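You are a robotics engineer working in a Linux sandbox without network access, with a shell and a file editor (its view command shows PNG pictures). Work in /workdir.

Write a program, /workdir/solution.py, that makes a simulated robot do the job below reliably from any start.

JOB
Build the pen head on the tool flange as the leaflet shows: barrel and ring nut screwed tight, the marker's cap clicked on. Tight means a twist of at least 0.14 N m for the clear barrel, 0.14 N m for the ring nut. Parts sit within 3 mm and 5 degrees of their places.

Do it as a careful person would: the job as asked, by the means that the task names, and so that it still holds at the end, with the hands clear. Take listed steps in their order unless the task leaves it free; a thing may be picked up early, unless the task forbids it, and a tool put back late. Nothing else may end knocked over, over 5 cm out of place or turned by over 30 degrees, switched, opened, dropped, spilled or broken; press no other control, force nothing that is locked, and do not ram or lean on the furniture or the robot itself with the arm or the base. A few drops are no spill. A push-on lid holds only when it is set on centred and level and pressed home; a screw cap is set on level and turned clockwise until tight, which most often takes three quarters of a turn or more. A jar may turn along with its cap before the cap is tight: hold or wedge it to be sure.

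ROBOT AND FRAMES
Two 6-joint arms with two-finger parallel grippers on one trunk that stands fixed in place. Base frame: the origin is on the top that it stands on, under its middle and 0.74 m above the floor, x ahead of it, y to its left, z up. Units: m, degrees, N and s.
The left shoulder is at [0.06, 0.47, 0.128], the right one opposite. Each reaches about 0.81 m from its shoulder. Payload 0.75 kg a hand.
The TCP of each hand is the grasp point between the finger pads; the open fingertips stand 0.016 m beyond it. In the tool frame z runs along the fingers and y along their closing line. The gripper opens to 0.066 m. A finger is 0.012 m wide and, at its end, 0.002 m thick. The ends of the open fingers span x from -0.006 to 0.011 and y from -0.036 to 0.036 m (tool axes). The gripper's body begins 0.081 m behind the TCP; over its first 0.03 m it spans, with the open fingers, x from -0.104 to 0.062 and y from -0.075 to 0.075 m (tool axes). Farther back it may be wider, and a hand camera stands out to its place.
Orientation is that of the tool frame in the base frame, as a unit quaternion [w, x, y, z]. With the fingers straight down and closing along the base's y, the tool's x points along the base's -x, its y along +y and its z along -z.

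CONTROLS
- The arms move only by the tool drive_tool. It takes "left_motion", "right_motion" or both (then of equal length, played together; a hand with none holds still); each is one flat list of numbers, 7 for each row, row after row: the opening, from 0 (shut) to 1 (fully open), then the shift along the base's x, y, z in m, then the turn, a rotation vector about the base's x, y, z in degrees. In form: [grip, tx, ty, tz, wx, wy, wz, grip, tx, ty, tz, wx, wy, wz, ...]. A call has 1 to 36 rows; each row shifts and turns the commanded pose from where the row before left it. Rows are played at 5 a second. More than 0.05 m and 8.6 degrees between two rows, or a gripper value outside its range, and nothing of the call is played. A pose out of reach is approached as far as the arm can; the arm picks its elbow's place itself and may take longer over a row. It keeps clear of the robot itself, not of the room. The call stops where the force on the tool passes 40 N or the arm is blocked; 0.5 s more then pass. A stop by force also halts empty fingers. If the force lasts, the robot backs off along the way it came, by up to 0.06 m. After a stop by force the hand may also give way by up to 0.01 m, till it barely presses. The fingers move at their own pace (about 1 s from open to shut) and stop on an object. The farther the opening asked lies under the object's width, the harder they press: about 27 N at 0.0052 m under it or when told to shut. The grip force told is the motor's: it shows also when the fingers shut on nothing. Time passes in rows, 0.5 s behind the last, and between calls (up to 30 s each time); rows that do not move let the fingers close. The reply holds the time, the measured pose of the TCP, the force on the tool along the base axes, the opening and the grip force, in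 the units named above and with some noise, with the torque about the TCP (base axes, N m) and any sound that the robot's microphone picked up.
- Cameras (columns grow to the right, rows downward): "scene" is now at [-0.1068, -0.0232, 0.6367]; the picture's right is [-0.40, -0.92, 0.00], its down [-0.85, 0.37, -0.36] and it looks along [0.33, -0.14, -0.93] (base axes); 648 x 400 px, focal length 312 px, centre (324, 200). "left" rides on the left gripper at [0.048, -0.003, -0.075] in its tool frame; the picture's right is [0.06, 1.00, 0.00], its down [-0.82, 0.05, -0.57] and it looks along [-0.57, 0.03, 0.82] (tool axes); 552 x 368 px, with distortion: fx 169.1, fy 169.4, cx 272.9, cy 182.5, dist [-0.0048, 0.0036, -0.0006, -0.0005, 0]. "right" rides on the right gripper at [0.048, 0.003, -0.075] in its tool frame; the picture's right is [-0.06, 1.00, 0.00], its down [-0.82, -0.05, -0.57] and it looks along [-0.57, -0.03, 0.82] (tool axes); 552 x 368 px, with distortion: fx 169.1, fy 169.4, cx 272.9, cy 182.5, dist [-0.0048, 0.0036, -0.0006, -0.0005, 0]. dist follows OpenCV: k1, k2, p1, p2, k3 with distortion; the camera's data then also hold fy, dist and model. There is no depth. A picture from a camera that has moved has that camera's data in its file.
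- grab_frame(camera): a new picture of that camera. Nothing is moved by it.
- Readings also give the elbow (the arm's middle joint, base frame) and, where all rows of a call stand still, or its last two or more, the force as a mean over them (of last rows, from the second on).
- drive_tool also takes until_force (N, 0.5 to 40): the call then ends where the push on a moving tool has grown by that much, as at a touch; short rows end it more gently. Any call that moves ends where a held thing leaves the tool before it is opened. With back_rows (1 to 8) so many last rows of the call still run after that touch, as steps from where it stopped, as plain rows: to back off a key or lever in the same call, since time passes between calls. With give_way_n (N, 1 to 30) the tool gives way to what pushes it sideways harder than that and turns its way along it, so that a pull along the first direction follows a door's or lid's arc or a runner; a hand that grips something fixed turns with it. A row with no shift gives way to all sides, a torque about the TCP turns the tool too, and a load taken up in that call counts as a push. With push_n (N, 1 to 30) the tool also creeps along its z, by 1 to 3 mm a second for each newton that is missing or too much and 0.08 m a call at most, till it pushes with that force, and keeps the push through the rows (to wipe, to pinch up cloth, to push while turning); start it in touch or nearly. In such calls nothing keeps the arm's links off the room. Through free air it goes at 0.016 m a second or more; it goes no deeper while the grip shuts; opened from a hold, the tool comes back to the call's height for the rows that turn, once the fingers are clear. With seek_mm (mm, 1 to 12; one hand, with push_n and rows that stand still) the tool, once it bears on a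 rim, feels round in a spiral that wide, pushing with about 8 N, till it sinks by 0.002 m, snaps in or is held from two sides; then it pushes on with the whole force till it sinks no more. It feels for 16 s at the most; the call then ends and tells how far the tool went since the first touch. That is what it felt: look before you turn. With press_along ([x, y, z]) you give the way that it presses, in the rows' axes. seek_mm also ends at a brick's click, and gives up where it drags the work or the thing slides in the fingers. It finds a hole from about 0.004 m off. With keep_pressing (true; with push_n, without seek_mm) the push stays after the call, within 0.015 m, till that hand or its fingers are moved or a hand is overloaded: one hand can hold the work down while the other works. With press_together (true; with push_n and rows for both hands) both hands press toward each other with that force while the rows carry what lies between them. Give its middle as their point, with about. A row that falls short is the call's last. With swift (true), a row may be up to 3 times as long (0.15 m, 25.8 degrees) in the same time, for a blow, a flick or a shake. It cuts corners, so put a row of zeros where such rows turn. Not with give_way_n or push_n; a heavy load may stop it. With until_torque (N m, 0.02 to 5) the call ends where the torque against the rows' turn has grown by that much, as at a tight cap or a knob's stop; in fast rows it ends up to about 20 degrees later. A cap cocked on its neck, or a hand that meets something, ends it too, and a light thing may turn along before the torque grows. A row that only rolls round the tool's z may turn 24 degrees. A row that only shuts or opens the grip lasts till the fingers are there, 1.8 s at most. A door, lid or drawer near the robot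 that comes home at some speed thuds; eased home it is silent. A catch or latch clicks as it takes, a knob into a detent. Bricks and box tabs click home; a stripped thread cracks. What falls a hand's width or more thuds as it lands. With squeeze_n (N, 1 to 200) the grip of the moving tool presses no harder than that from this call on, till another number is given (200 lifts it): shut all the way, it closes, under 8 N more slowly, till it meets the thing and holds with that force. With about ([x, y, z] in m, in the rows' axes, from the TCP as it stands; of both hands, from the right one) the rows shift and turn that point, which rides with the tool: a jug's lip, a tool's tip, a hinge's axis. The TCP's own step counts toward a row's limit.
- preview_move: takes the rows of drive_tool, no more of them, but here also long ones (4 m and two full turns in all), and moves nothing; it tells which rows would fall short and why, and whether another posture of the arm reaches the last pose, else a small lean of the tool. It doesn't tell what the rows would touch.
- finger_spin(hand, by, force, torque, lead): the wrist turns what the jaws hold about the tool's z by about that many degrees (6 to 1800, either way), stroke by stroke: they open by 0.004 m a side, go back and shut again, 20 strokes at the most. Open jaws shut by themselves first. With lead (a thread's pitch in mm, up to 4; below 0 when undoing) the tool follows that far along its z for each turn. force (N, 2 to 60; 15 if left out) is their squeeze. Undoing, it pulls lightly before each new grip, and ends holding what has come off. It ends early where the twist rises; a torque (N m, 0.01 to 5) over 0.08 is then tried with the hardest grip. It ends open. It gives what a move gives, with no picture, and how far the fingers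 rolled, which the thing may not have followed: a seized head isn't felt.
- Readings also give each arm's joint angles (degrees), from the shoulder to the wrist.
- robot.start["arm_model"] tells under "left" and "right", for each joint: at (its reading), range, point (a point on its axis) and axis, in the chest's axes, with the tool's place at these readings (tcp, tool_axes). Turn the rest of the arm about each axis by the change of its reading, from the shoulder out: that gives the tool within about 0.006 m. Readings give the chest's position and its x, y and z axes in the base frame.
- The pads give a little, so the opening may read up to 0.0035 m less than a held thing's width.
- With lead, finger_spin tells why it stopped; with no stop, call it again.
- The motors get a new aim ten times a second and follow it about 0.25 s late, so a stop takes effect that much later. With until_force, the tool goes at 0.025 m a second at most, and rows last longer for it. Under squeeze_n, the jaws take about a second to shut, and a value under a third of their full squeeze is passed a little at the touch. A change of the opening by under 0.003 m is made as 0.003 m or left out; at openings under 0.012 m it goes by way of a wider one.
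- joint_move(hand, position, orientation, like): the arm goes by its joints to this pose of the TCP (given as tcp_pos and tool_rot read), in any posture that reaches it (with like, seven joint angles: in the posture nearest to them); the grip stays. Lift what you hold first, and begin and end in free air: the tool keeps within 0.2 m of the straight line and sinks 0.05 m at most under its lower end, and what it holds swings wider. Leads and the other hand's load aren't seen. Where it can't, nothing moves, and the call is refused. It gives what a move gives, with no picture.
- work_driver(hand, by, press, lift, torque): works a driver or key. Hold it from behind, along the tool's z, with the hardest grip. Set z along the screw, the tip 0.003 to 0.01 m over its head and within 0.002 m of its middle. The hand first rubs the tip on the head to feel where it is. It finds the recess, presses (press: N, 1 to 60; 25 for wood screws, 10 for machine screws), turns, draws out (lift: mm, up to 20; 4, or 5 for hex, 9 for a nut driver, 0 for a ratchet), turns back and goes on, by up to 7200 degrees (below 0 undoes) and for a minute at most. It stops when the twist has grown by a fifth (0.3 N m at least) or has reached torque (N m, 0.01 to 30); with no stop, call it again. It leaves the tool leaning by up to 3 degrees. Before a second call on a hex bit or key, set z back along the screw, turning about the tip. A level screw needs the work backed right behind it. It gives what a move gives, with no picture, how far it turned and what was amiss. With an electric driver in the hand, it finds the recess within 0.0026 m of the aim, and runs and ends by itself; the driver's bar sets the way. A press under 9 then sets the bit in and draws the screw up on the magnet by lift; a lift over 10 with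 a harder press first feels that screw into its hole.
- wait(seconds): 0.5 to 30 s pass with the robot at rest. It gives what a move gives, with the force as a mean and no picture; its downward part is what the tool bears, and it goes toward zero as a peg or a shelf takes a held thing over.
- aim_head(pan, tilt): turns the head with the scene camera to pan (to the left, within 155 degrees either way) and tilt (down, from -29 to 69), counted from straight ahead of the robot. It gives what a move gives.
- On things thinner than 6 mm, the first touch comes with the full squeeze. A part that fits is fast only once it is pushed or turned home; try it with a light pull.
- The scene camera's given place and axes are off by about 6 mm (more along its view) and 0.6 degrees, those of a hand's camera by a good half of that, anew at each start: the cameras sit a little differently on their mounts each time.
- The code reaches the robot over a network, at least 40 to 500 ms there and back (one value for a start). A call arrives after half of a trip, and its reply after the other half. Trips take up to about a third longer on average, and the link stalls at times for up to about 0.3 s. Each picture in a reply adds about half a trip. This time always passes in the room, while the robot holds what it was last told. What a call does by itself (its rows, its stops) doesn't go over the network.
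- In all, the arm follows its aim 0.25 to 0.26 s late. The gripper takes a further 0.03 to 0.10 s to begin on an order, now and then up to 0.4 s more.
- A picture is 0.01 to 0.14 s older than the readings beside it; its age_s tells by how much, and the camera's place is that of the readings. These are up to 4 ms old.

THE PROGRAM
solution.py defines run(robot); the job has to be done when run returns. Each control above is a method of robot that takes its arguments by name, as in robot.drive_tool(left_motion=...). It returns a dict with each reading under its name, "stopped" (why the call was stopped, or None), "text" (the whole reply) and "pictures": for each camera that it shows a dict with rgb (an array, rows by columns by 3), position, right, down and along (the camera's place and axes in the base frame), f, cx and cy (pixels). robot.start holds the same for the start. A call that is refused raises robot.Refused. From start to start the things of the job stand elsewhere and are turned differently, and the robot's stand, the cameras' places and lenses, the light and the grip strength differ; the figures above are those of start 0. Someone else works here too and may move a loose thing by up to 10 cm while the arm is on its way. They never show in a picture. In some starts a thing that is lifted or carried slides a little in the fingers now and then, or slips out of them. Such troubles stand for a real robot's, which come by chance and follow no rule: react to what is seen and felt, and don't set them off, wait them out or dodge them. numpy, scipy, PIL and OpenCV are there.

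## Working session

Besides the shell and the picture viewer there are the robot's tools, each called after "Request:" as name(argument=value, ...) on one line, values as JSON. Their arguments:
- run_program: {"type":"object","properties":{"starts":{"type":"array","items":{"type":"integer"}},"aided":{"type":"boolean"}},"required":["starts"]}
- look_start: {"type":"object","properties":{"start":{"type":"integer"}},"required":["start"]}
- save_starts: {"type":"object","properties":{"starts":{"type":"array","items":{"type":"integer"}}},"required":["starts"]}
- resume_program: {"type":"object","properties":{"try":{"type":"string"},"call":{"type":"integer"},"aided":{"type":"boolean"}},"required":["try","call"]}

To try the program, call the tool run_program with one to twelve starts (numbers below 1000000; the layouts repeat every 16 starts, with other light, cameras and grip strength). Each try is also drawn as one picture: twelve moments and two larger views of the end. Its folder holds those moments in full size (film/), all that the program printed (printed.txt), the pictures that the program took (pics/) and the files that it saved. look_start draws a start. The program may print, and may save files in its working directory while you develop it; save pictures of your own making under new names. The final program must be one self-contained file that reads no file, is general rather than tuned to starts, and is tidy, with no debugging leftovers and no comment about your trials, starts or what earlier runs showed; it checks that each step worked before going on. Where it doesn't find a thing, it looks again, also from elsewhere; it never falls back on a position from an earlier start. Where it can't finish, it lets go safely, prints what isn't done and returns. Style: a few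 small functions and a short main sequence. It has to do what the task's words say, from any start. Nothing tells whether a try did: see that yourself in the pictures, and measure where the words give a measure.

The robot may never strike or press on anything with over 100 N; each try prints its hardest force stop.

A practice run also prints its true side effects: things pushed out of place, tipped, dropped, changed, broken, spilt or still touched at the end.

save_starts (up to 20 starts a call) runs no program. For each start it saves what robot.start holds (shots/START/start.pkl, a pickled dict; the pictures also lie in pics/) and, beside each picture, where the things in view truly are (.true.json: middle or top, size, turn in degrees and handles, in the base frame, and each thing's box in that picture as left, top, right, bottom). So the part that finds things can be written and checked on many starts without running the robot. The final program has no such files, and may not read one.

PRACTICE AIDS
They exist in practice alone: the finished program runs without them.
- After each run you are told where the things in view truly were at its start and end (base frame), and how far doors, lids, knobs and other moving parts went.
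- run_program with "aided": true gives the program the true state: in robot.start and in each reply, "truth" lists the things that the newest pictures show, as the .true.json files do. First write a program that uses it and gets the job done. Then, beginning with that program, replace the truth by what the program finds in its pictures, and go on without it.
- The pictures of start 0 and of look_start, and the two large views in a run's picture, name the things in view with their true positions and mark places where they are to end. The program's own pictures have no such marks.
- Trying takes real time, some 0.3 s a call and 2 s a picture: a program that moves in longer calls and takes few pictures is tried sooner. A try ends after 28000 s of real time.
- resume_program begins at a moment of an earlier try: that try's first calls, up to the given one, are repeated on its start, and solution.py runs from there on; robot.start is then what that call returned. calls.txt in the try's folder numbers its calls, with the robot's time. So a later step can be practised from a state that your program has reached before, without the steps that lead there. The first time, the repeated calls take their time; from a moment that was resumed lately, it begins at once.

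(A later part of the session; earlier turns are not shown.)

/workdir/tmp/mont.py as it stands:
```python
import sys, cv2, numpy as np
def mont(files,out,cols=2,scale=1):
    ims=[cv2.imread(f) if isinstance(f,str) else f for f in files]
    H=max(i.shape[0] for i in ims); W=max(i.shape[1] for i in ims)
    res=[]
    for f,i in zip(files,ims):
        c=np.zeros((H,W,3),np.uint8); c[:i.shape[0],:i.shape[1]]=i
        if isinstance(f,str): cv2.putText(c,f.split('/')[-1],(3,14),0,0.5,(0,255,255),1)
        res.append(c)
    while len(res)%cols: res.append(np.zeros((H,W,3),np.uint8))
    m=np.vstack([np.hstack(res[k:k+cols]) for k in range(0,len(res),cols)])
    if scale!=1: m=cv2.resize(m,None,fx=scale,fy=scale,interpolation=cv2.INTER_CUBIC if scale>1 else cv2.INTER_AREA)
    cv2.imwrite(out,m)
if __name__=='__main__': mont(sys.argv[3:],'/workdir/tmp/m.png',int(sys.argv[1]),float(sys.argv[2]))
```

```bash
cd /workdir; cat src/f_bench.py src/g_hands.py
```

```text
# ---------------------------------------------------------------- the bench

def fill(xs, ys, zs, pitch=15):
    return np.array(list(itertools.product(*[np.linspace(a, b, int((b - a) / pitch) + 2) for a, b in (xs, ys, zs)]))) * MM


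PALM_POINTS = np.vstack([fill(*np.c_[solid.corners.min(0), solid.corners.max(0)] / MM) for solid in PALM])
PALM_POINTS = PALM_POINTS[(PALM_POINTS[:, 2] > -0.14) | (np.hypot(*PALM_POINTS[:, :2].T) < 0.043)]


def finger_points(width):
    ends = np.array([solid.corners.reshape(3, 4, 3) for solid in fingers(width)])
    return np.vstack([np.linspace(ends[:, k], ends[:, k + 1], count).reshape(-1, 3) for k, count in ((0, 12), (1, 4))])


def distance(points, bodies):
    """How far each point is at least from all of these bodies."""
    nearest = np.full(len(points), np.inf)
    for body in bodies:
        local = apply(inverse(body.pose), points)
        for solid in body.solids:
            nearest = np.minimum(nearest, (local @ solid.faces[:, :3].T + solid.faces[:, 3]).max(1))
    return nearest


def raised(pose, height):
    return moved(pose, UP * max(height - pose[2, 3], 0))


def apart(a, b):
    """The distance between two places, seen from above."""
    return np.linalg.norm((a - b)[:2])


class Bench:
    """The two arms and what is known to be around them."""

    def __init__(self, robot):
        self.robot = robot
        self.arms = left, right = Arm(robot, 'left'), Arm(robot, 'right')
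        left.twin, right.twin = right, left
        self.parts = {part.name: part for part in make_parts()}
        self.fixtures = [Body(TRUNK + WALL, frame())]
        self.flange, self.head_mount = None, frame()
        self.built, self.racked = [], []

    def holder(self, part):
        return next((arm for arm in self.arms if arm.load is part), None)

    def hand(self, arm, pose=None):
        return Body(PALM + fingers(arm.width), arm.pose if pose is None else pose)

    def things(self, *without):
        for arm in self.arms:
            if arm.load:
                arm.load.pose = arm.pose @ arm.hold
        return [body for body in self.fixtures + [part for part in self.parts.values() if part.known] if body not in without]

    def overview(self):
        picture = self.robot.grab_frame(camera='scene')['pictures']['scene']
        return View(picture, camera_pose(picture) @ self.head_mount)

    def room(self, arm, poses, bodies, width=None, floor=-1.0):
        """The least room left around the hand and its load at these poses; the palm needs more than the fingers."""
        near = finger_points(arm.width if width is None else width)
        if arm.load:
            near = np.vstack([near, apply(arm.hold, arm.load.corners[::4])])
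        needs = np.r_[np.zeros(len(near)), np.full(len(PALM_POINTS), 8 * MM), np.full(10, 45 * MM)]
        clouds = [np.vstack([apply(pose, np.vstack([near, PALM_POINTS])), arm.forearm(pose)]) for pose in poses]
        return min((np.minimum(distance(cloud, bodies), cloud[:, 2] - floor) - needs).min() for cloud in clouds)

    def route_room(self, arm, route, bodies):
        postures = [arm.q] + [arm.posture(pose) for pose in route]
        if any(q is None for q in postures):
            return -np.inf
        poses = [pose for a, b in pairs(postures) for pose in arm.way(a + arm.offsets, b + arm.offsets, 0.02)]
        return self.room(arm, poses, bodies, floor=0.02)

    def travel(self, arm, goal):
        """Go to a pose by the shortest of a few routes that keeps clear of everything."""
        start, bodies = arm.pose, self.things(arm.load) + [self.hand(arm.twin)]
        enough = min(25 * MM, self.room(arm, [start, goal], bodies, floor=0.02) - 2 * MM)
        routes = [[goal]]
        for height in (0.14, 0.19, 0.23, 0.27):
            up, over = raised(start, height), raised(goal, height)
            hub = hand_pose([0.15, arm.side * 0.25, max(up[2, 3], over[2, 3])], arm.side * 90 * DEG)
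            routes += [[up, over, goal], [up, hub, over, goal]]
        rooms = []
        for route in routes:
            rooms.append(self.route_room(arm, route, bodies))
            if rooms[-1] >= enough:
                break
        if max(rooms) < min(enough, 0):
            raise Trouble(f'no free way for the {arm.name} hand')
        for pose in routes[np.argmax(rooms)]:
            if np.abs(pose_gap(pose, arm.pose)).max() > 5 * MM and arm.move(pose)['stopped']:
                raise Trouble(f'the {arm.name} hand was stopped on its way')

    def park(self, *arms):
        for arm in arms:
            goal = hand_pose([0.17, arm.side * 0.33, 0.28], arm.side * 140 * DEG)
            if np.linalg.norm(goal[:3, 3] - arm.pose[:3, 3]) > 0.03:
                self.travel(arm, goal)

    def survey(self):
        """Find the fixtures, and calibrate the arms and the head's camera on them."""
        for arm in self.arms:
            arm.move(raised(moved(arm.pose, [-0.03, 0, 0]), 0.28))
        self.park(*self.arms)
        view = self.overview()
        self.flange = find_fixture(view, FLANGE, (0.14, 0, 0), (100, 160, 0), self.fixtures)
        if self.flange.support < 0.4:
            raise Trouble('the flange is not in sight')
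        stand = find_fixture(view, STAND, (0.14, -0.2, 0), (100, 120, 0), [self.flange, *self.fixtures])
        leaflet = find_fixture(view, LEAFLET, (0.25, 0, 0), (90, 150, 0), [self.flange, stand, *self.fixtures])
        given, seen_at = view.pose, self.flange.place
        calibrate(self.arms, self.flange)
        for body in (stand, leaflet):
            body.believe(moved(body.pose, self.flange.place - seen_at), (10, 10, 0), (0, 0, 3))
        view.believe(moved(given, self.flange.place - seen_at), 10, 0.7)
        fit([view], [self.flange, stand, leaflet], self.fixtures, reaches=(6, 5, 4, 3, 2, 1.5))
        self.head_mount = inverse(given) @ view.pose
        self.fixtures += [self.flange, stand, leaflet]
        for name, slot in (('marker', (0, 0.03, 0.004)), ('cap', (0, -0.03, 0.034))):
            self.parts[name].pose, self.parts[name].known = frame(pos=apply(stand.pose, slot)), True
            self.racked.append(self.parts[name])

    def find(self, view, part):
        """Look for a loose part in a picture, leaving out places where a close look showed that it is not."""
        for score, pose in spot(view, part, self.things(part), 6):
            if score > 0.6 and all(apart(pose[:3, 3], place) > 0.015 for place in part.ruled_out):
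                part.pose, part.known = pose, True
                return True
        return False

    def locate(self, wanted):
        """Update where the loose parts are; if the head does not see the wanted one, search with the hands."""
        self.park(*self.arms)
        view = self.overview()
        loose = [part for part in self.parts.values() if part not in self.built + self.racked]
        for part in sorted(loose, key=lambda part: -part.radius):
            part.known = self.find(view, part)
        for arm in self.arms:
            for x, aside, yaw in ((0.03, 0.3, 180), (0.2, 0.28, 135), (0.12, 0.1, 90), (0.0, 0.15, 90)):
                if wanted.known:
                    return
                self.travel(arm, hand_pose([x, arm.side * aside, 0.22], arm.side * yaw * DEG))
                self.find(arm.look(), wanted)
            self.park(arm)
        if not wanted.known:
            wanted.ruled_out = []
            raise Trouble(f'the {wanted.name} is nowhere to be seen')


# ---------------------------------------------------------------- picking

PAD_MIDDLE = 2 * MM
FINGERTIP = 17 * MM
PLAY = 14 * MM


def end_grasp(part, yaw):
    """The hand's pose, in the part's frame, for holding it from its upper end."""
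    return hand_pose(UP * (part.pinch + FINGERTIP) - heading(yaw) * PAD_MIDDLE, yaw)


def grasps(part):
    if part.axis[2] > 0.9:
        beside_clip = (-30, -15, 0, 15, 30, 150, 165, 180, 195, 210)
        yaws = beside_clip if part.name == 'cap' else range(0, 360, 15)
        return [frame(pos=part.place) @ end_grasp(part, yaw * DEG) for yaw in yaws]
    middle, yaw = part.at(part.length / 2), np.arctan2(part.axis[1], part.axis[0])
    place = np.r_[middle[:2], max(middle[2] - 6 * MM, 2 * MM) + FINGERTIP]
    return [hand_pose(place - heading(way) * PAD_MIDDLE, way) for way in (yaw, yaw + np.pi)]


def over(grasp, part, clearance=30 * MM):
    """The pose straight above a grasp in which the fingertips are clear of the part."""
    return raised(grasp, apply(part.pose, part.corners)[:, 2].max() + FINGERTIP + clearance)


def choose_grasp(bench, part, arms):
    """The arm and pose with the most room and the least turn of the wrist."""
    options = []
    for arm, grasp in itertools.product(arms, grasps(part)):
        q = arm.posture(grasp)
        if q is not None and arm.posture(over(grasp, part)) is not None:
            room = bench.room(arm, [grasp, over(grasp, part)], bench.things(part), part.waist + PLAY)
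            reach = np.linalg.norm(grasp[:3, 3] - arm.shoulder)
            options.append((min(room, 20 * MM) - 2 * MM * abs(q[5]) - 0.03 * reach, room, arm, grasp))
    if not options:
        raise Trouble(f'the {part.name} is out of reach')
    return max(options, key=lambda option: option[0])[2:]


def refine(bench, arm, part):
    """Find a resting part in a hand's picture; returns how far it is from where it was thought to be."""
    view, others, before = arm.look(), bench.things(part), part.at(part.length / 2)
    if part in bench.racked:
        slide([view], part, others, (12, 12, 0), 1)
    else:
        found = spot(view, part, others, 3) + [rate(view, part, part.pose, others, 6)]
        score, pose = max(found, key=lambda pair: pair[0])
        if score < 0.4:
            part.ruled_out.append(part.place)
            raise Trouble(f'the {part.name} is not where it was seen')
        part.pose = pose
    upright = abs(part.axis[2]) > 0.9
    fit([view], [part.believe(part.pose, (3, 3, 1) if upright else 2, 0.1 if upright else (4, 4, 0))], others)
    if part in bench.racked and part.support < 0.3:
        bench.racked.remove(part)
        raise Trouble(f'the {part.name} is not in its stand')
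    return apart(part.at(part.length / 2), before)


def glide(arm, goal, stride, patience=8 * MM):
    """Move up or down in short steps, steering back to the vertical through a pose at each.
    Returns False, with the push taken off again, if the hand falls behind because something stops it."""
    owed = 0.0
    for _ in range(80):
        gap, height = pose_gap(goal, arm.pose), arm.pose[2, 3]
        if abs(gap[2]) < 1.5 * MM:
            return True
        gap[2] = np.clip(gap[2], -stride, stride)
        arm.nudge(gap)
        behind = gap[2] - (arm.pose[2, 3] - height)
        owed = owed + behind if behind / gap[2] > 0.5 else 0.0
        if abs(owed) > patience:
            arm.drive([np.r_[-UP * owed * 0.7, 0, 0, 0]])
            break
    return False


def close_on(arm, part, squeeze=200):
    arm.open_to(0, squeeze_n=squeeze)
    if not -8 * MM < arm.width - part.waist < 3 * MM:
        raise Trouble(f'the fingers missed the {part.name}')


def pick(bench, part):
    arm, grasp = choose_grasp(bench, part, bench.arms)
    arm.open_to(part.waist + PLAY)
    bench.travel(arm, over(grasp, part))
    refine(bench, arm, part)
    for _ in range(3):
        grasp = choose_grasp(bench, part, [arm])[1]
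        bench.travel(arm, over(grasp, part))
        arm.settle(over(grasp, part, 8 * MM), 1.5 * MM)
        if refine(bench, arm, part) < 4 * MM:
            break
    grasp = min(grasps(part), key=lambda pose: np.linalg.norm(turn_between(pose, arm.pose)))
    arm.settle(over(grasp, part, 6 * MM), 1.5 * MM)
    if not glide(arm, grasp, 6 * MM) and arm.pose[2, 3] > grasp[2, 3] + 4 * MM:
        raise Trouble(f'the fingers were stopped above the {part.name}')
    arm.settle(grasp, 0.8 * MM, 6)
    close_on(arm, part)
    arm.load, arm.hold = part, inverse(arm.pose) @ part.pose
    arm.hold[1, 3] -= apply(arm.hold, UP * part.pinch)[1]
    bench.racked = [other for other in bench.racked if other is not part]
    part.ruled_out = []
    glide(arm, moved(grasp, UP * 45 * MM), 12 * MM, 20 * MM)
    return arm


def choose_meeting(bench, giver):
    """Where the giving hand shows the upper end of its load, and how the other hand takes that end."""
    part, taker, bodies, options = giver.load, giver.twin, bench.things(giver.load), []
    for aside, roll in itertools.product((0.09, 0.04), np.arange(0, 360, 15) * DEG):
        give = hand_pose(bench.flange.place + [0.02, aside, 0.21], giver.side * 90 * DEG, 45 * DEG) @ frame(turn(UP * roll))
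        shown = give @ giver.hold
        if shown[2, 2] < 0.6 or not giver.can(give):
            continue
        for yaw in np.arange(0, 360, 30) * DEG:
            take = shown @ end_grasp(part, yaw)
            poses = [take, moved(take, shown[:3, 2] * 0.05)]
            if all(map(taker.can, poses)):
                room = min(bench.room(taker, poses, bodies + [bench.hand(giver, give)], part.waist + PLAY),
                           bench.room(giver, [give], bodies))
                turned = abs(taker.posture(take)[5])
                options.append((min(room, 15 * MM) + 0.005 * shown[2, 2] + 0.02 * aside - 0.002 * turned, give, yaw))
    if not options:
        raise Trouble(f'no way to hand the {part.name} over')
    return max(options, key=lambda option: option[0])[1:]


def measure_offered(bench, giver):
    """Look with both hands at a part that is held out; update how it is held, as the taking hand sees it."""
    part, views = giver.load, [giver.twin.look(), giver.look()]
    hands = [bench.hand(arm) for arm in bench.arms]
    part.pose = giver.pose @ giver.hold
    fit(views[1:], [part.believe(part.pose, 2, (3, 3, 0))], hands, reaches=(6, 4, 3, 2))
    before = part.place
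    slide(views[:1], part, hands, (6, 6, 6), 1)
    views[1].believe(moved(views[1].pose, part.place - before), 3, 1)
    fit(views, [part.believe(part.pose, 3, (3, 3, 0))], hands)
    giver.hold = inverse(giver.pose) @ part.pose


def hand_over(bench, giver):
    """Pass a part that was picked up lying to the other hand, which holds it from its upper end."""
    part, taker = giver.load, giver.twin
    give, yaw = choose_meeting(bench, giver)
    taker.open_to(part.waist + PLAY)
    bench.travel(giver, give)

    def take(short):
        return giver.pose @ giver.hold @ frame(pos=UP * short) @ end_grasp(part, yaw)

    bench.travel(taker, take(0.05))
    for short in (0.05, 0.03):
        taker.settle(take(short), 1.5 * MM)
        measure_offered(bench, giver)
    taker.settle(take(0.025), 1.5 * MM)
    taker.move(take(0), stride=8 * MM)
    taker.settle(take(0), 0.8 * MM)
    close_on(taker, part)
    taker.load, taker.hold, giver.load = part, inverse(taker.pose) @ giver.pose @ giver.hold, None
    giver.open_to(part.waist + 2 * PLAY)
    giver.move(giver.pose @ frame(pos=-0.07 * UP), stride=15 * MM)
    bench.park(giver)
    return taker


def fetch(bench, part):
    """The arm that holds the part from its upper end, after whatever it takes to get there."""
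    arm = bench.holder(part)
    if arm is None:
        bench.locate(part)
        arm = pick(bench, part)
    return arm if arm.hold[2, 2] < -0.7 else hand_over(bench, arm)
```

```bash
cd /workdir; cat src/h_build.py; cat dbg.py
```

```text
# ---------------------------------------------------------------- setting parts in

def choose_stance(bench, arm, hover, seat):
    """The holding hand's poses with its load's lower end at the hover place and at the seat."""
    now = np.arctan2(arm.pose[1, 0], arm.pose[0, 0])
    for yaw in (150, 180, 135, 210, 30, 0):
        poses = [moved(arm.putting(place), rotation=UP * (arm.side * yaw * DEG - now), about=place) for place in (hover, seat)]
        if all(arm.posture(pose) is not None for pose in poses) and bench.room(arm, poses[:1], bench.things(arm.load)) > 0:
            return poses
    raise Trouble(f'no room to set the {arm.load.name} in')


def watch(bench, helper, place, poses):
    """Bring a hand's camera to the side of a place, clear of the other hand at these poses."""
    arm, options = helper.twin, []
    bodies = bench.things(arm.load) + [bench.hand(arm, pose) for pose in poses]
    for bearing, away, above in itertools.product((90, 75, 105, 60, 120), (0.09, 0.11, 0.13, 0.15), (0.03, 0.06, 0.09)):
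        bearing = helper.side * bearing * DEG
        pose = hand_pose(place + heading(bearing) * away + UP * above, bearing, 35 * DEG)
        if helper.can(pose):
            room = bench.room(helper, [pose], bodies, FULL_OPENING, floor=0.04)
            options.append((3 * min(room, 15 * MM) - away - 0.2 * abs(above - 0.06) - 0.02 * abs(np.cos(bearing)), room, pose))
    best = max(options, key=lambda option: option[0], default=(0, -1))
    if best[1] < 0:
        raise Trouble('no place from which to watch')
    if helper.grip < 1:
        helper.open_to(FULL_OPENING)
    bench.travel(helper, best[2])


def measure(bench, part, span):
    """Look with both hands at a part that is over the flange, within a span in mm of where it is thought to be."""
    views = [arm.look() for arm in bench.arms]
    for view in views:
        view.believe(view.pose, 0.7, 0.4)
    others = bench.things(part, bench.flange) + [bench.hand(arm) for arm in bench.arms]
    fit(views, [bench.flange], [part, *others], reaches=(3, 2))
    slide(views, part, [bench.flange, *others], (span, span, span), 1)
    fit(views, [part.believe(part.pose, 2), bench.flange], others, reaches=(3, 2, 1.5, 1.5))
    straight, support = part.pose, part.support
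    fit(views, [part.believe(part.pose, 2, (5, 5, 0)), bench.flange], others, reaches=(4, 3, 2, 1.5, 1.5))
    if angle(part.axis, straight[:3, 2]) * part.length < 2 * MM or part.support < support + 0.05:
        part.pose, part.support = straight, support
    arm = bench.holder(part)
    if arm:
        arm.hold = inverse(arm.pose) @ part.pose


def line_up(bench, arm, place):
    """Hold the load's lower end at a place, by eye."""
    for _ in range(3):
        arm.settle(arm.putting(place), 0.6 * MM, 8)
        measure(bench, arm.load, 3)
        if apart(arm.load.place, place) < 0.9 * MM:
            break


def pass_gate(bench, arm, gate, below):
    """Lower the load from just over a gate down to a height; where it catches, try again a little to the side."""
    for aside in [np.zeros(3)] * 2 + [heading(yaw * DEG) * 1.5 * MM for yaw in (0, 180, 90, 270)]:
        glide(arm, arm.putting(gate + aside + UP * 5 * MM), 8 * MM)
        line_up(bench, arm, gate + aside + UP * 4 * MM)
        glide(arm, arm.putting(np.r_[(gate + aside)[:2], below - 4 * MM]), 4 * MM, 7 * MM)
        if (arm.pose @ arm.hold)[2, 3] < below + 3.5 * MM:
            return
    raise Trouble(f'the {arm.load.name} does not go in')


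def set_in(bench, arm):
    """Carry the load over the flange and lower it until it rests in its place."""
    part, gates = arm.load, [bench.flange.at(height) for height in arm.load.gates]
    if part.name == 'bush':
        gates[0] = bench.built[-1].at(bench.built[-1].length)
    poses = choose_stance(bench, arm, gates[0] + UP * 15 * MM, bench.flange.at(part.seat))
    bench.travel(arm, poses[0])
    watch(bench, arm.twin, gates[0] + UP * 15 * MM, poses)
    measure(bench, part, 6)
    for gate in gates:
        pass_gate(bench, arm, gate, part.rest if gate is gates[-1] else gate[2] - 10 * MM)


def let_go(arm, part):
    if arm.load:
        part.pose, arm.load = arm.pose @ arm.hold, None
    arm.open_to(part.waist + PLAY)


def rise(bench, arm, part):
    """Lift the open hand off a part that has been set in."""
    top = max(body.at(body.length)[2] for body in [part, *bench.built])
    glide(arm, raised(arm.pose, top + FINGERTIP + 15 * MM), 15 * MM, 25 * MM)


def is_seated(bench, part):
    part.pose = frame(pos=bench.flange.at(part.seat))
    measure(bench, part, 6)
    return part.support > 0.3 and np.linalg.norm(part.place - bench.flange.at(part.seat)) < 3.5 * MM


# ---------------------------------------------------------------- fastening

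STROKE = 165 * DEG
TIGHT = 0.14
THREAD_PITCH = 1.5 * MM


def twist(arm, part, angle, **options):
    """Turn the hand clockwise about the part's axis; returns how far it turned."""
    start, count = arm.roll(arm.q), int(abs(angle) / (40 * DEG)) + 1
    turns = np.arange(1, count + 1) * angle / count
    arm.move(*[moved(arm.pose, rotation=-UP * turned, about=part.place) for turned in turns], **options)
    return arm.roll(arm.q) - start


def regrip(arm, part):
    """Take hold of a part on its thread with the wrist wound back, and so lightly that the thread cannot strip."""
    let_go(arm, part)
    grasp = part.pose @ end_grasp(part, (275 - 25 * arm.side) * DEG)
    twist(arm, part, arm.roll(arm.posture(grasp)) - arm.roll(arm.q))
    arm.settle(grasp, 1.2 * MM, 6)
    close_on(arm, part, 0.8 / part.waist)


def tighten(arm, part, friction):
    """Turn on in small steps to the thread's stop; returns the highest twist that the part bore."""
    most = 0.0
    for _ in range(8):
        twist(arm, part, 4 * DEG)
        most = max(most, arm.torque - friction)
        if most > 2.2 * TIGHT:
            break
    return most


def screw(bench, arm, part):
    bench.park(arm.twin)
    let_go(arm, part)
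    turned, frictions = 0.0, [0.1]
    for _ in range(12):
        part.pose = frame(pos=bench.flange.at(max(part.rest - THREAD_PITCH * turned / (2 * np.pi), part.seat)))
        regrip(arm, part)
        turned += twist(arm, part, STROKE, until_torque=0.12)
        if not arm.reply['stopped']:
            frictions.append(arm.torque)
        elif tighten(arm, part, np.median(frictions)) > 1.2 * TIGHT:
            return
    raise Trouble(f'the {part.name} does not get tight')


def push_until_snap(arm):
    """Push down in short steps until the snap is heard or the hand has given way; returns whether it was."""
    start = arm.pose
    for _ in range(10):
        if 'snap' in arm.heard or arm.pose[2, 3] < start[2, 3] - 6 * MM or arm.reply[arm.name + '_force'][2] > 30:
            break
        gap = pose_gap(start, arm.pose)
        arm.nudge(np.r_[gap[:2], -3 * MM, gap[3:]])
    arm.drive([np.r_[UP * 6 * MM, 0, 0, 0]])
    return 'snap' in arm.heard


def click(bench, arm, part):
    """Press the cap home while holding it; if the fingers slide first, press on its top with their tips."""
    if push_until_snap(arm):
        return
    let_go(arm, part)
    part.pose = frame(pos=bench.flange.at(part.rest))
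    rise(bench, arm, part)
    arm.open_to(0)
    touch = hand_pose(part.at(part.length + FINGERTIP), arm.side * 150 * DEG) @ frame(pos=(-3 * MM, 0, 0))
    arm.settle(moved(touch, UP * 6 * MM), 0.6 * MM)
    glide(arm, moved(touch, -UP * 4 * MM), 4 * MM, 7 * MM)
    pressed = push_until_snap(arm)
    rise(bench, arm, part)
    if not pressed:
        raise Trouble('the cap does not click on')


# ---------------------------------------------------------------- the job

def add(bench, part):
    """One step of the leaflet."""
    arm = fetch(bench, part)
    arm.heard = ''
    set_in(bench, arm)
    if part.name in ('barrel', 'nut'):
        screw(bench, arm, part)
    if part.name == 'cap':
        click(bench, arm, part)
    let_go(arm, part)
    rise(bench, arm, part)
    if part.name in ('barrel', 'nut'):
        watch(bench, arm.twin, part.at(part.length), [arm.pose])
    if not is_seated(bench, part):
        raise Trouble(f'the {part.name} does not sit right')
    bench.built.append(part)
    bench.park(arm.twin, arm)


def back_off(bench):
    """Draw both hands back from whatever they were at, and park the empty ones."""
    for arm in sorted(bench.arms, key=lambda arm: arm.load is not None):
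        if not arm.load:
            arm.open_to(max(arm.width + PLAY, 0.04))
        if arm.pose[2, 2] < -0.95:
            glide(arm, raised(arm.pose, 0.22), 15 * MM, 25 * MM)
        elif not arm.load:
            arm.move(arm.pose @ frame(pos=-0.04 * UP), stride=15 * MM)
    bench.park(*[arm for arm in bench.arms if not arm.load])


def insist(bench, part, attempts=5):
    for attempt in range(attempts):
        try:
            if attempt:
                back_off(bench)
            return add(bench, part)
        except (Trouble, bench.robot.Refused) as trouble:
            print(f'{part.name}: {trouble}')
    raise Trouble(f'the {part.name} could not be fitted')


def run(robot):
    bench = Bench(robot)
    try:
        bench.survey()
        for part in bench.parts.values():
            insist(bench, part)
        print('The pen head is built.')
    except (Trouble, robot.Refused) as trouble:
        print(f'Stopped: {trouble}. Not fitted:', ', '.join(name for name, part in bench.parts.items() if part not in bench.built))
import sys; sys.path[:0]=['/workdir','/workdir/tmp']
import pen, pickle, numpy as np, cv2, glob
from pen import *
from mont import mont
np.set_printoptions(suppress=True,linewidth=200,precision=2)
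def last(pat='*'): return sorted(glob.glob('/workdir/runs/'+pat))[-1]
def draw(v,pts=(),box=None,size=450,text=''):
    pts=[p for p in pts if len(p)]
    if box is None:
        allp=np.vstack(pts); lo,hi=allp.min(0),allp.max(0); c=(lo+hi)/2; h=(hi-lo).max()/2*1.15+6
    else: c=np.array(box[:2]); h=box[2]
    s=size/(2*h); M=np.array([[s,0,size/2-c[0]*s],[0,s,size/2-c[1]*s]])
    im=cv2.warpAffine(np.ascontiguousarray(np.clip(v.image,0,255).astype(np.uint8)[:,:,::-1]),M,(size,size),flags=cv2.INTER_CUBIC)
    cols=[(0,0,255),(0,255,0),(255,255,0),(255,0,255),(0,255,255),(255,0,0)]
    for k,p in enumerate(pts):
        for q in (p-c)*s+size/2:
            if np.all(np.abs(q)<1e4): cv2.circle(im,(int(q[0]*8),int(q[1]*8)),8,cols[k%len(cols)],-1,cv2.LINE_AA,3)
    cv2.putText(im,text,(3,14),0,0.45,(0,255,255),1)
    return im
def show(v,bodies,others=(),**k):
    return draw(v,[v.project(o.world) for o in outlines([v],bodies,[*bodies,*others])],**k)
class Rec:
    """records every picture with the state of the arms"""
    def __init__(s,robot): s.robot=robot; s.start=robot.start; s.Refused=robot.Refused; s.pics=[]; s.calls=[]; s.truth=robot.start.get('truth'); s.arms=[]; s.tag=''
    def __getattr__(s,n):
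        f=getattr(s.robot,n)
        def g(**k):
            r=f(**k); s.calls.append((n,{a:b for a,b in k.items()},{a:b for a,b in r.items() if a not in('pictures',)},s.tag))
            if r.get('truth'): s.truth=r['truth']
            if n=='grab_frame': s.pics.append(dict(call=len(s.calls),cam=k['camera'],pic=r['pictures'][k['camera']],truth=r.get('truth'),tag=s.tag,arms={a.name:dict(pose=a.pose,mount=a.mount,width=a.width,q=a.q) for a in s.arms}))
            return r
        return g
    def save(s,**extra): pickle.dump(dict(pics=s.pics,calls=s.calls,start=s.start,**extra),open('log.pkl','wb'))
class FakeArm:
    def __init__(s,d): s.__dict__.update(d)
def view_of(p):
    if p['cam']=='scene': return View(p['pic'],camera_pose(p['pic']))
    a=FakeArm(p['arms'][p['cam']]); return View(p['pic'],a.pose@a.mount,a)
def truth_of(t,name):
    t=t['things'] if isinstance(t,dict) else t
    for x in t or []:
        if name in x['name']: return x

import os, time, traceback, copy
class Dev:
    """hooks pen's functions to log what they do"""
    def __init__(s,robot,overlays=True):
        s.rec=Rec(robot); s.f=open('out.txt','w'); s.n=0; s.base=0; s.depth=[]; os.makedirs('ov',exist_ok=True); s.bench=None; s.fits=[]
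        fit0=pen.fit
        def fit(views,bodies,others=(),**k):
            named=[b for b in bodies if hasattr(b,'name')]
            if named: before=([ (v.pose,v.prior,v.doubt) for v in views],[(getattr(b,'name',None),b.pose,b.prior,b.doubt) for b in bodies])
            seen=fit0(views,bodies,others,**k)
            if named and overlays:
                s.n+=1; ims=[]
                for v in views:
                    c=np.vstack([v.project(apply(b.pose,b.corners)) for b in named]); c=np.clip(c,0,[552,368]); lo,hi=c.min(0),c.max(0)
                    O=[o for o in seen if o.view is v]; px=[v.project(o.world) for o in O]; ok=[o.trust*(np.abs(o.misses())<0.8)>0.5 for o in O]
                    good=np.vstack([p[k] for p,k in zip(px,ok)]+[np.zeros((0,2))]); bad=np.vstack([p[~k] for p,k in zip(px,ok)]+[np.full((1,2),-999.)])
                    im=draw(v,[bad,good],box=(*(lo+hi)/2,(hi-lo).max()*0.6+10),size=300)[::-1,::-1].copy()
                    cv2.putText(im,f'{s.n} {s.depth[-1] if s.depth else ""} {named[0].name}',(3,14),0,0.45,(0,255,255),1); ims.append(im)
                cv2.imwrite(f'ov/{s.n:03d}.png',np.hstack(ims))
                s.log(f'  fit{s.n}',*[f'{b.name} s{b.support:.2f} {s.rel(b)}{s.true(b)}' for b in named],*[f'flange s{b.support:.2f}' for b in bodies if b not in named])
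                if 0: s.fits.append(dict(n=s.n,pics=list(range(len(s.rec.pics)-len(views),len(s.rec.pics))),before=before,after=[b.pose for b in bodies],views=[v.pose for v in views],others=[(b.solids if not hasattr(b,'name') else b.name,b.pose) for b in others],step=s.depth[-1:] ))
            return seen
        pen.fit=fit
    def rel(s,b):
        o=s.bench.flange.place
        return f'{((b.place-o)*1000).round(1)} ax{(np.degrees(b.axis[:2])).round(1)}'
    def true(s,b):
        t=truth_of(s.rec.truth,'ink' if b.name=='marker' else b.name)
        if not t: return ''
        m=truth_of(s.start_truth,'ink'); o=np.array([0.118,m['centre'][1]+0.17,0])
        return f' T{((np.array(t["centre"])-o-b.axis*b.length/2)*1000).round(1)} t{t["tilt"]}'
    def log(s,*a): print(f'[{s.base+len(s.rec.calls)}]',*a,file=s.f,flush=True)
    def trace(s,*names):
        for n in names:
            owner=pen
            if '.' in n: c,n=n.split('.'); owner=getattr(pen,c)
            def wrap(f,n):
                def g(*a,**k):
                    s.depth.append(n); s.rec.tag=n; s.log(n,*[getattr(x,'name','') for x in a])
                    try: return f(*a,**k)
                    except pen.Trouble as e: s.log('  TROUBLE in',n,':',e); raise
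                    finally: s.depth.pop()
                return g
            setattr(owner,n,wrap(getattr(owner,n),n))
    def new(s):
        s.start_truth=s.rec.start.get('truth'); s.bench=Bench(s.rec); s.rec.arms=s.bench.arms; return s.bench
    def mark(s,name):
        open(f'ck_{name}.pkl','wb').write(freeze(s.bench,s.base+len(s.rec.calls),s.start_truth)); s.log('MARK',name)
    def attach(s,b):
        b.robot=s.rec; s.bench=b; s.rec.arms=b.arms
        for a in b.arms: a.robot=s.rec
    def resume(s,run,name):
        b,(s.base,s.start_truth)=pickle.load(open(f'{last(run)}/ck_{name}.pkl','rb')); s.attach(b)
        for p in pen.make_parts():
            q=b.parts[p.name]; q.__dict__.update({k:v for k,v in p.__dict__.items() if k not in('pose','prior','known','doubt','ruled_out')})
        return b
    def run(s,go):
        try: go(s)
        except Exception: s.log(traceback.format_exc())
        finally: s.rec.save(fits=s.fits)
    def shot(s,*cams):
        for c in cams: s.rec.grab_frame(camera=c)
        s.log('truth',*[f"{t['name'].split()[-1]}{t['centre']}t{t['tilt']}y{t['yaw']}" for t in s.rec.truth if 'leaf' not in t['name']])
def heard(r):
    return str(r.get('heard',''))+' '+str(r['stopped'] or '')
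def freeze(b,*args):
    rob=b.robot; reps=[a.reply for a in b.arms]; b.robot=None
    for a in b.arms: a.robot=None; a.reply={k:v for k,v in a.reply.items() if k not in('pictures','text','truth','arm_model')}
    try: return pickle.dumps((b,args))
    finally:
        b.robot=rob
        for a,r in zip(b.arms,reps): a.robot=rob; a.reply=r
def full(robot,resume=None,then=None,lenient=False):
    """runs pen.run with logging"""
    d=Dev(robot); d.snaps=[]; t0=time.time()
    d.trace(*[n for n in 'pick hand_over set_in pass_gate screw click rise back_off Bench.locate Bench.survey put_down stand_up review'.split() if '.' in n or hasattr(pen,n)])
    def snap(n):
        f=getattr(pen,n)
        def g(b,*a,**k):
            rec=dict(fn=n,state=freeze(b,*a),kw=k,pic=len(d.rec.pics),call=d.base+len(d.rec.calls),fit=d.n+1); d.snaps.append(rec); d.depth.append(n)
            try: return f(b,*a,**k)
            finally: d.depth.pop()
        setattr(pen,n,g)
    for n in('measure','refine','measure_offered'): snap(n)
    def after(owner,n,msg):
        f=getattr(owner,n)
        def g(*a,**k):
            c=len(d.rec.calls); r=f(*a,**k); m=msg(r,len(d.rec.calls)-c,*a)
            if m: d.log('   ',n,m)
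            return r
        setattr(owner,n,g)
    def gap(a,g): return (pose_gap(g,a.pose)[:3]*1000).round(1)
    after(pen,'glide',lambda r,c,a,g,*x:f'{r} n{c} gap{gap(a,g)} f{a.reply[a.name+"_force"]}'+(f' foot {(a.pose@a.hold)[2,3]*1000:.1f}' if a.load else ''))
    after(pen.Arm,'settle',lambda r,c,a,g,*x:f'{r} n{c} gap{gap(a,g)} {np.degrees(np.linalg.norm(pose_gap(g,a.pose)[3:])):.1f}')
    after(pen,'twist',lambda r,c,a,p,ang:f'{ang/DEG:.0f} got {r/DEG:.1f} m{a.torque} w{a.width} {"STOP" if a.reply["stopped"] else ""}' if ang>0 else '')
    after(pen,'close_on',lambda r,c,a,p,*x:f'{a.name} w{a.width} F{a.reply[a.name+"_gripper_force"]}')
    after(pen,'tighten',lambda r,c,*a:f'{r:.2f}')
    after(pen,'push_until_snap',lambda r,c,*a:f'{r} n{c}')
    after(pen,'is_seated',lambda r,c,*a:f'{r}')
    after(pen,'sight_flange',lambda r,c,v,f,s:'' if r else f'FAILED {f.support:.2f}')
    after(pen.Arm,'drive',lambda r,c,a,*x:f'{a.name} EVENT {heard(r)}' if heard(r).strip() and 'torque grew' not in heard(r) else '')
    after(pen.Bench,'find',lambda r,c,b,v,p:f'{p.name} {d.rel(p)}{d.true(p)}' if r else f'{p.name} NOT FOUND')
    if lenient:
        seated=pen.is_seated
        def always(b,p):
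            if not seated(b,p): p.pose=frame(pos=b.flange.at(p.seat))
            return True
        pen.is_seated=always
    add0=pen.add
    def add(b,p):
        d.mark('pre_'+p.name+('' if not os.path.exists(f'ck_pre_{p.name}.pkl') else f'_{d.base+len(d.rec.calls)}')); return add0(b,p)
    pen.add=add
    pen.print=lambda *a:(d.log('PRINT',*a),print(*a))
    B=pen.Bench.__init__
    def init(s,r): B(s,r); d.bench=s; d.rec.arms=s.arms; d.start_truth=d.rec.start.get('truth')
    pen.Bench.__init__=init
    try:
        if resume:
            b=d.resume(*resume)
            if then: then(d,b)
            else:
                for p in b.parts.values():
                    if p not in b.built: pen.insist(b,p)
        else: pen.run(d.rec)
        d.log('END',f'real {time.time()-t0:.0f}s cpu {time.process_time():.0f}s')
    except Exception: d.log('CRASH',traceback.format_exc())
    finally: d.rec.save(snaps=d.snaps,start_truth=d.start_truth)
```

```bash
cd /workdir; for s in 1 9 10; do echo "=== $s"; grep -v -E "settle|twist" runs/020_start$s/out.txt | cut -c1-170 | head -0; wc -l runs/020_start$s/out.txt; done; grep -v -E "settle|twist" runs/020_start10/out.txt | cut -c1-170 | head -70
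```

```text
=== 1
332 runs/020_start1/out.txt
=== 9
284 runs/020_start9/out.txt
=== 10
319 runs/020_start10/out.txt
[0] survey 
[33] MARK pre_spring
[33] locate  spring
[34]     find nut [  89.5 -298.4    0.1] ax[0. 0.] T[  87.  -296.    -0.1] t0
[34]     find barrel [-31.7 173.6  18.5] ax[ 23.3 -52.3] T[-33.3 171.6  18.7] t92
[34]     find bush [90.5 72.5  0.1] ax[0. 0.] T[87.  72.  -0.1] t0
[34]     find plunger [ -37.8 -176.    -0. ] ax[0. 0.] T[ -37.  -173.    -0.1] t0
[34]     find spring [-84.2 232.2  -0. ] ax[0. 0.] T[-85. 231.   0.] t0
[34] pick  spring
[37]   fit1 spring s0.64 [-82.8 232.8  -0.3] ax[-0.  0.] T[-85. 231.   0.] t0
[42]   fit2 spring s0.64 [-82.9 232.4  -0.8] ax[-0.  0.] T[-85. 231.   0.] t0
[46]     glide True n4 gap[ 0.8 -0.3  0.6] f[-0.4, -1.5, 2.4]
[51]     close_on left w0.0158 F28.0
[55]     glide True n4 gap[ 0.4 -0.6  0.1] f[0.2, 1.1, -2.5] foot 44.1
[55] set_in  left
[59]   fit3 spring s0.42 [ 1.9 -5.1 59.3] ax[-1.3 -0.4] T[-1.7 -3.9 66. ] t1 flange s0.89
[59]   fit4 spring s0.43 [ 2.6 -5.3 56.9] ax[ 1.4 -1.9] T[-2.3 -3.6 66. ] t1 flange s0.89
[59] pass_gate  left  
[61]     glide True n2 gap[-0.3 -0.7  0.5] f[0.7, -7.9, -0.8] foot 56.5
[64]   fit5 spring s0.44 [ 0.8 -0.1 55.1] ax[0.3 0.4] T[-3.1  0.9 64. ] t1 flange s0.89
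[64]   fit6 spring s0.44 [ 0.7  0.7 54.2] ax[ 2.9 -3.1] T[-3.6  1.6 64. ] t1 flange s0.89
[73]     glide False n9 gap[  1.1   0.5 -11.1] f[-1.8, 5.2, 6.7] foot 39.1
[76]     glide False n3 gap[-1.4  2.9 14.1] f[1.1, -5.1, -0.1] foot 42.9
[85]   fit7 spring s0.47 [ 1.  -0.  53.6] ax[-0.2 -0.2] T[-4.  1. 66.] t2 flange s0.89
[85]   fit8 spring s0.48 [ 0.9  0.1 53.3] ax[ 4.1 -4.1] T[-4.9  1.9 66.1] t2 flange s0.89
[90]   fit9 spring s0.49 [ 1.2 -0.2 54. ] ax[-0.1 -0.1] T[-4.  2. 68.] t2 flange s0.89
[90]   fit10 spring s0.49 [ 1.1 -0.1 53.1] ax[ 1.3 -2.9] T[-4.3  2.6 68. ] t2 flange s0.89
[97]   fit11 spring s0.47 [ 1.3 -1.  53.8] ax[-0.3  0.4] T[-5.9  1.9 70. ] t2 flange s0.90
[97]   fit12 spring s0.51 [ 0.9 -0.4 52.2] ax[ 3.8 -4.3] T[-6.8  2.9 70.1] t2 flange s0.90
[107]     glide False n10 gap[ 0.9 -0.7 -1.8] f[-1.4, 4.0, 3.4] foot 29.7
[108] rise  left spring
[111]     glide True n3 gap[0.1 0.2 0.5] f[0.7, -1.5, -3.4]
[113]   fit13 spring s0.26 [ 1.6  2.7 35.8] ax[ 0. -0.] T[-34.  74.   0.] t180 flange s0.91
[113]   fit14 spring s0.34 [ 1.   2.7 35.9] ax[ 1.6 -0.7] T[-34.3  74.1   0. ] t180 flange s0.91
[113]     is_seated False
[115] MARK pre_plunger
[115] locate  plunger
[116]     find nut [  88.5 -298.4    0.1] ax[0. 0.] T[  87.  -296.    -0.1] t0
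[116]     find barrel [-31.7 173.6  18.5] ax[ 23.3 -52.3] T[-33.3 171.6  18.7] t92
[116]     find bush [90.5 73.5  0.1] ax[0. 0.] T[87.  72.  -0.1] t0
[116]     find plunger [ -37.8 -176.     0. ] ax[0. 0.] T[ -37.  -173.    -0.1] t0
[116] pick  plunger
[120]   fit15 plunger s0.67 [ -37.4 -172.9    0.2] ax[ 0. -0.] T[ -37. -173.   -0.] t0
[125]   fit16 plunger s0.70 [ -37.1 -173.     0.5] ax[ 0. -0.] T[ -37. -173.   -0.] t0
[129]     glide True n4 gap[-0.6  0.5  1.1] f[0.5, -0.3, 1.5]
[135]     close_on right w0.0196 F28.1
[139]     glide True n4 gap[ 0.3 -0.8  0.2] f[-1.5, -0.1, -3.2] foot 45.8
[139] set_in  right
[146]   fit17 plunger s0.65 [ 0.1  1.9 74.8] ax[-0.1 -0.4] T[-1.   2.1 75. ] t1 flange s0.95
[146]   fit18 plunger s0.70 [ 0.3  2.4 75.4] ax[-3.5 -2.7] T[-0.3  2.6 75. ] t1 flange s0.96
[146] pass_gate  right  
[148]     glide True n2 gap[-0.5 -0.6 -0.1] f[-0.5, 0.4, 0.6] foot 61.1
[155]   fit19 plunger s0.64 [ 0.3  0.2 60.1] ax[0.  0.3] T[-1.  -0.1 61. ] t1 flange s0.94
[155]   fit20 plunger s0.72 [ 0.5  0.7 60.8] ax[-3.1 -2.5] T[-0.3  0.5 61. ] t1 flange s0.95
[157]     glide True n2 gap[ 0.1  0.6 -0.9] f[0.0, 1.2, 1.1] foot 52.9
[158] rise  right plunger
[163]     glide True n5 gap[-0.1  1.4  1. ] f[0.0, -2.1, 1.2]
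[165]   fit21 plunger s0.63 [-0.4 -0.7 48.2] ax[-0.  0.] T[-1.  -0.  47.9] t0 flange s0.96
[165]   fit22 plunger s0.65 [-0.1 -0.8 48.2] ax[-0.9  0.3] T[-0.8 -0.1 48. ] t0 flange s0.96
[165]     is_seated False
[167] MARK pre_barrel
[167] locate  barrel
[168]     find nut [  88.5 -298.4    0.1] ax[0. 0.] T[  87.  -296.    -0.1] t0
[168]     find barrel [-31.7 173.6  18.5] ax[ 23.3 -52.3] T[-33.3 171.6  18.7] t92
[168]     find bush [89.5 72.5  0.1] ax[0. 0.] T[87.  72.  -0.1] t0
[168] pick  barrel
[171]   fit23 barrel s0.82 [-32.7 173.4  15.8] ax[ 23.9 -52. ] T[-33.9 171.4  18.1] t92
[175]   fit24 barrel s0.85 [-32.8 173.4  15.9] ax[ 24. -52.] T[-33.9 171.4  18. ] t92
[181]     glide True n6 gap[ 0.3 -0.6  0.3] f[0.3, -0.6, 1.1]
[182]     close_on left w0.029 F27.8
```

View /workdir/start0/pics/000_scene.png

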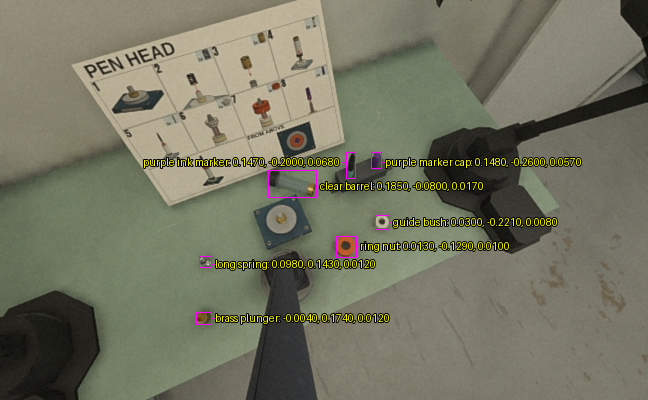

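```bash
cd /workdir; cat tmp/ovs.py tmp/rect.py; python tmp/ovs.py 020_start10 1 2 3 4 5 7 11 13
```

```text
import sys; sys.path[:0]=['/workdir']
from dbg import *
d=last(sys.argv[1]); fs=[f'{d}/ov/{int(k):03d}.png' for k in sys.argv[2:]] or sorted(glob.glob(d+'/ov/*.png'))
T=[im[:,k:k+300] for f in fs for im in [cv2.imread(f)] for k in range(0,im.shape[1],300)]
mont(T,'/workdir/tmp/m.png',6)
import sys; sys.path.insert(0,'/workdir')
from dbg import *
# rect.py RUN part fitnums : pictures rectified into the plane through the true axis
L=pickle.load(open(last(sys.argv[1])+'/log.pkl','rb')); name=sys.argv[2]; S=int(os.environ.get('S',7)); W=int(os.environ.get('W',16))
m=truth_of(L['start_truth'],'ink'); o=np.array([0.118,m['centre'][1]+0.17,0]); ims=[]
for s in L['snaps']:
    if str(s['fit']) in sys.argv[3:]:
        b,args=pickle.loads(s['state']); part=b.parts[name]; b.things()
        views=[view_of(L['pics'][s['pic']+k]).believe(view_of(L['pics'][s['pic']+k]).pose,0.7,0.4) for k in range(2)]
        fit(views,[b.flange],b.things(b.flange)+[b.hand(a) for a in b.arms],reaches=(3,2,1.5))
        t=truth_of(L['pics'][s['pic']]['truth'],'ink' if name=='marker' else name) or truth_of(L['pics'][s['pic']+1]['truth'],'ink' if name=='marker' else name)
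        foot=np.array(t['centre'])-o+b.flange.place-UP*t['size'][2]/2
        for v in views:
            d=unit((v.place-foot)*[1,1,0]); e=np.cross(UP,d)
            hs=np.arange(t['size'][2]*1000+8,-8,-1/S); us=np.arange(-W,W,1/S)
            G=foot+hs[:,None,None]*MM*UP+us[None,:,None]*MM*e
            im=cv2.remap(v.image,*np.moveaxis(v.project(G).astype(np.float32),-1,0),cv2.INTER_CUBIC); im=(255*(im.clip(0,255)/255)**0.7).astype(np.uint8)[:,:,::-1].copy()
            for h in range(0,int(hs[0]),10):
                y=int((hs[0]-h)*S); cv2.line(im,(0,y),(W*S//2,y),(0,0,255),1); cv2.line(im,(W*S*3//2,y),(W*S*2,y),(0,0,255),1); cv2.putText(im,str(h),(0,y-2),0,0.4,(0,255,255),1)
            dd=v.place-foot; cv2.putText(im,f'{np.hypot(*dd[:2])*1000:.0f} {dd[2]*1000:.0f}',(40,14),0,0.5,(0,255,255),1)
            ims.append(im)
mont(ims,'tmp/m.png',len(ims))
```

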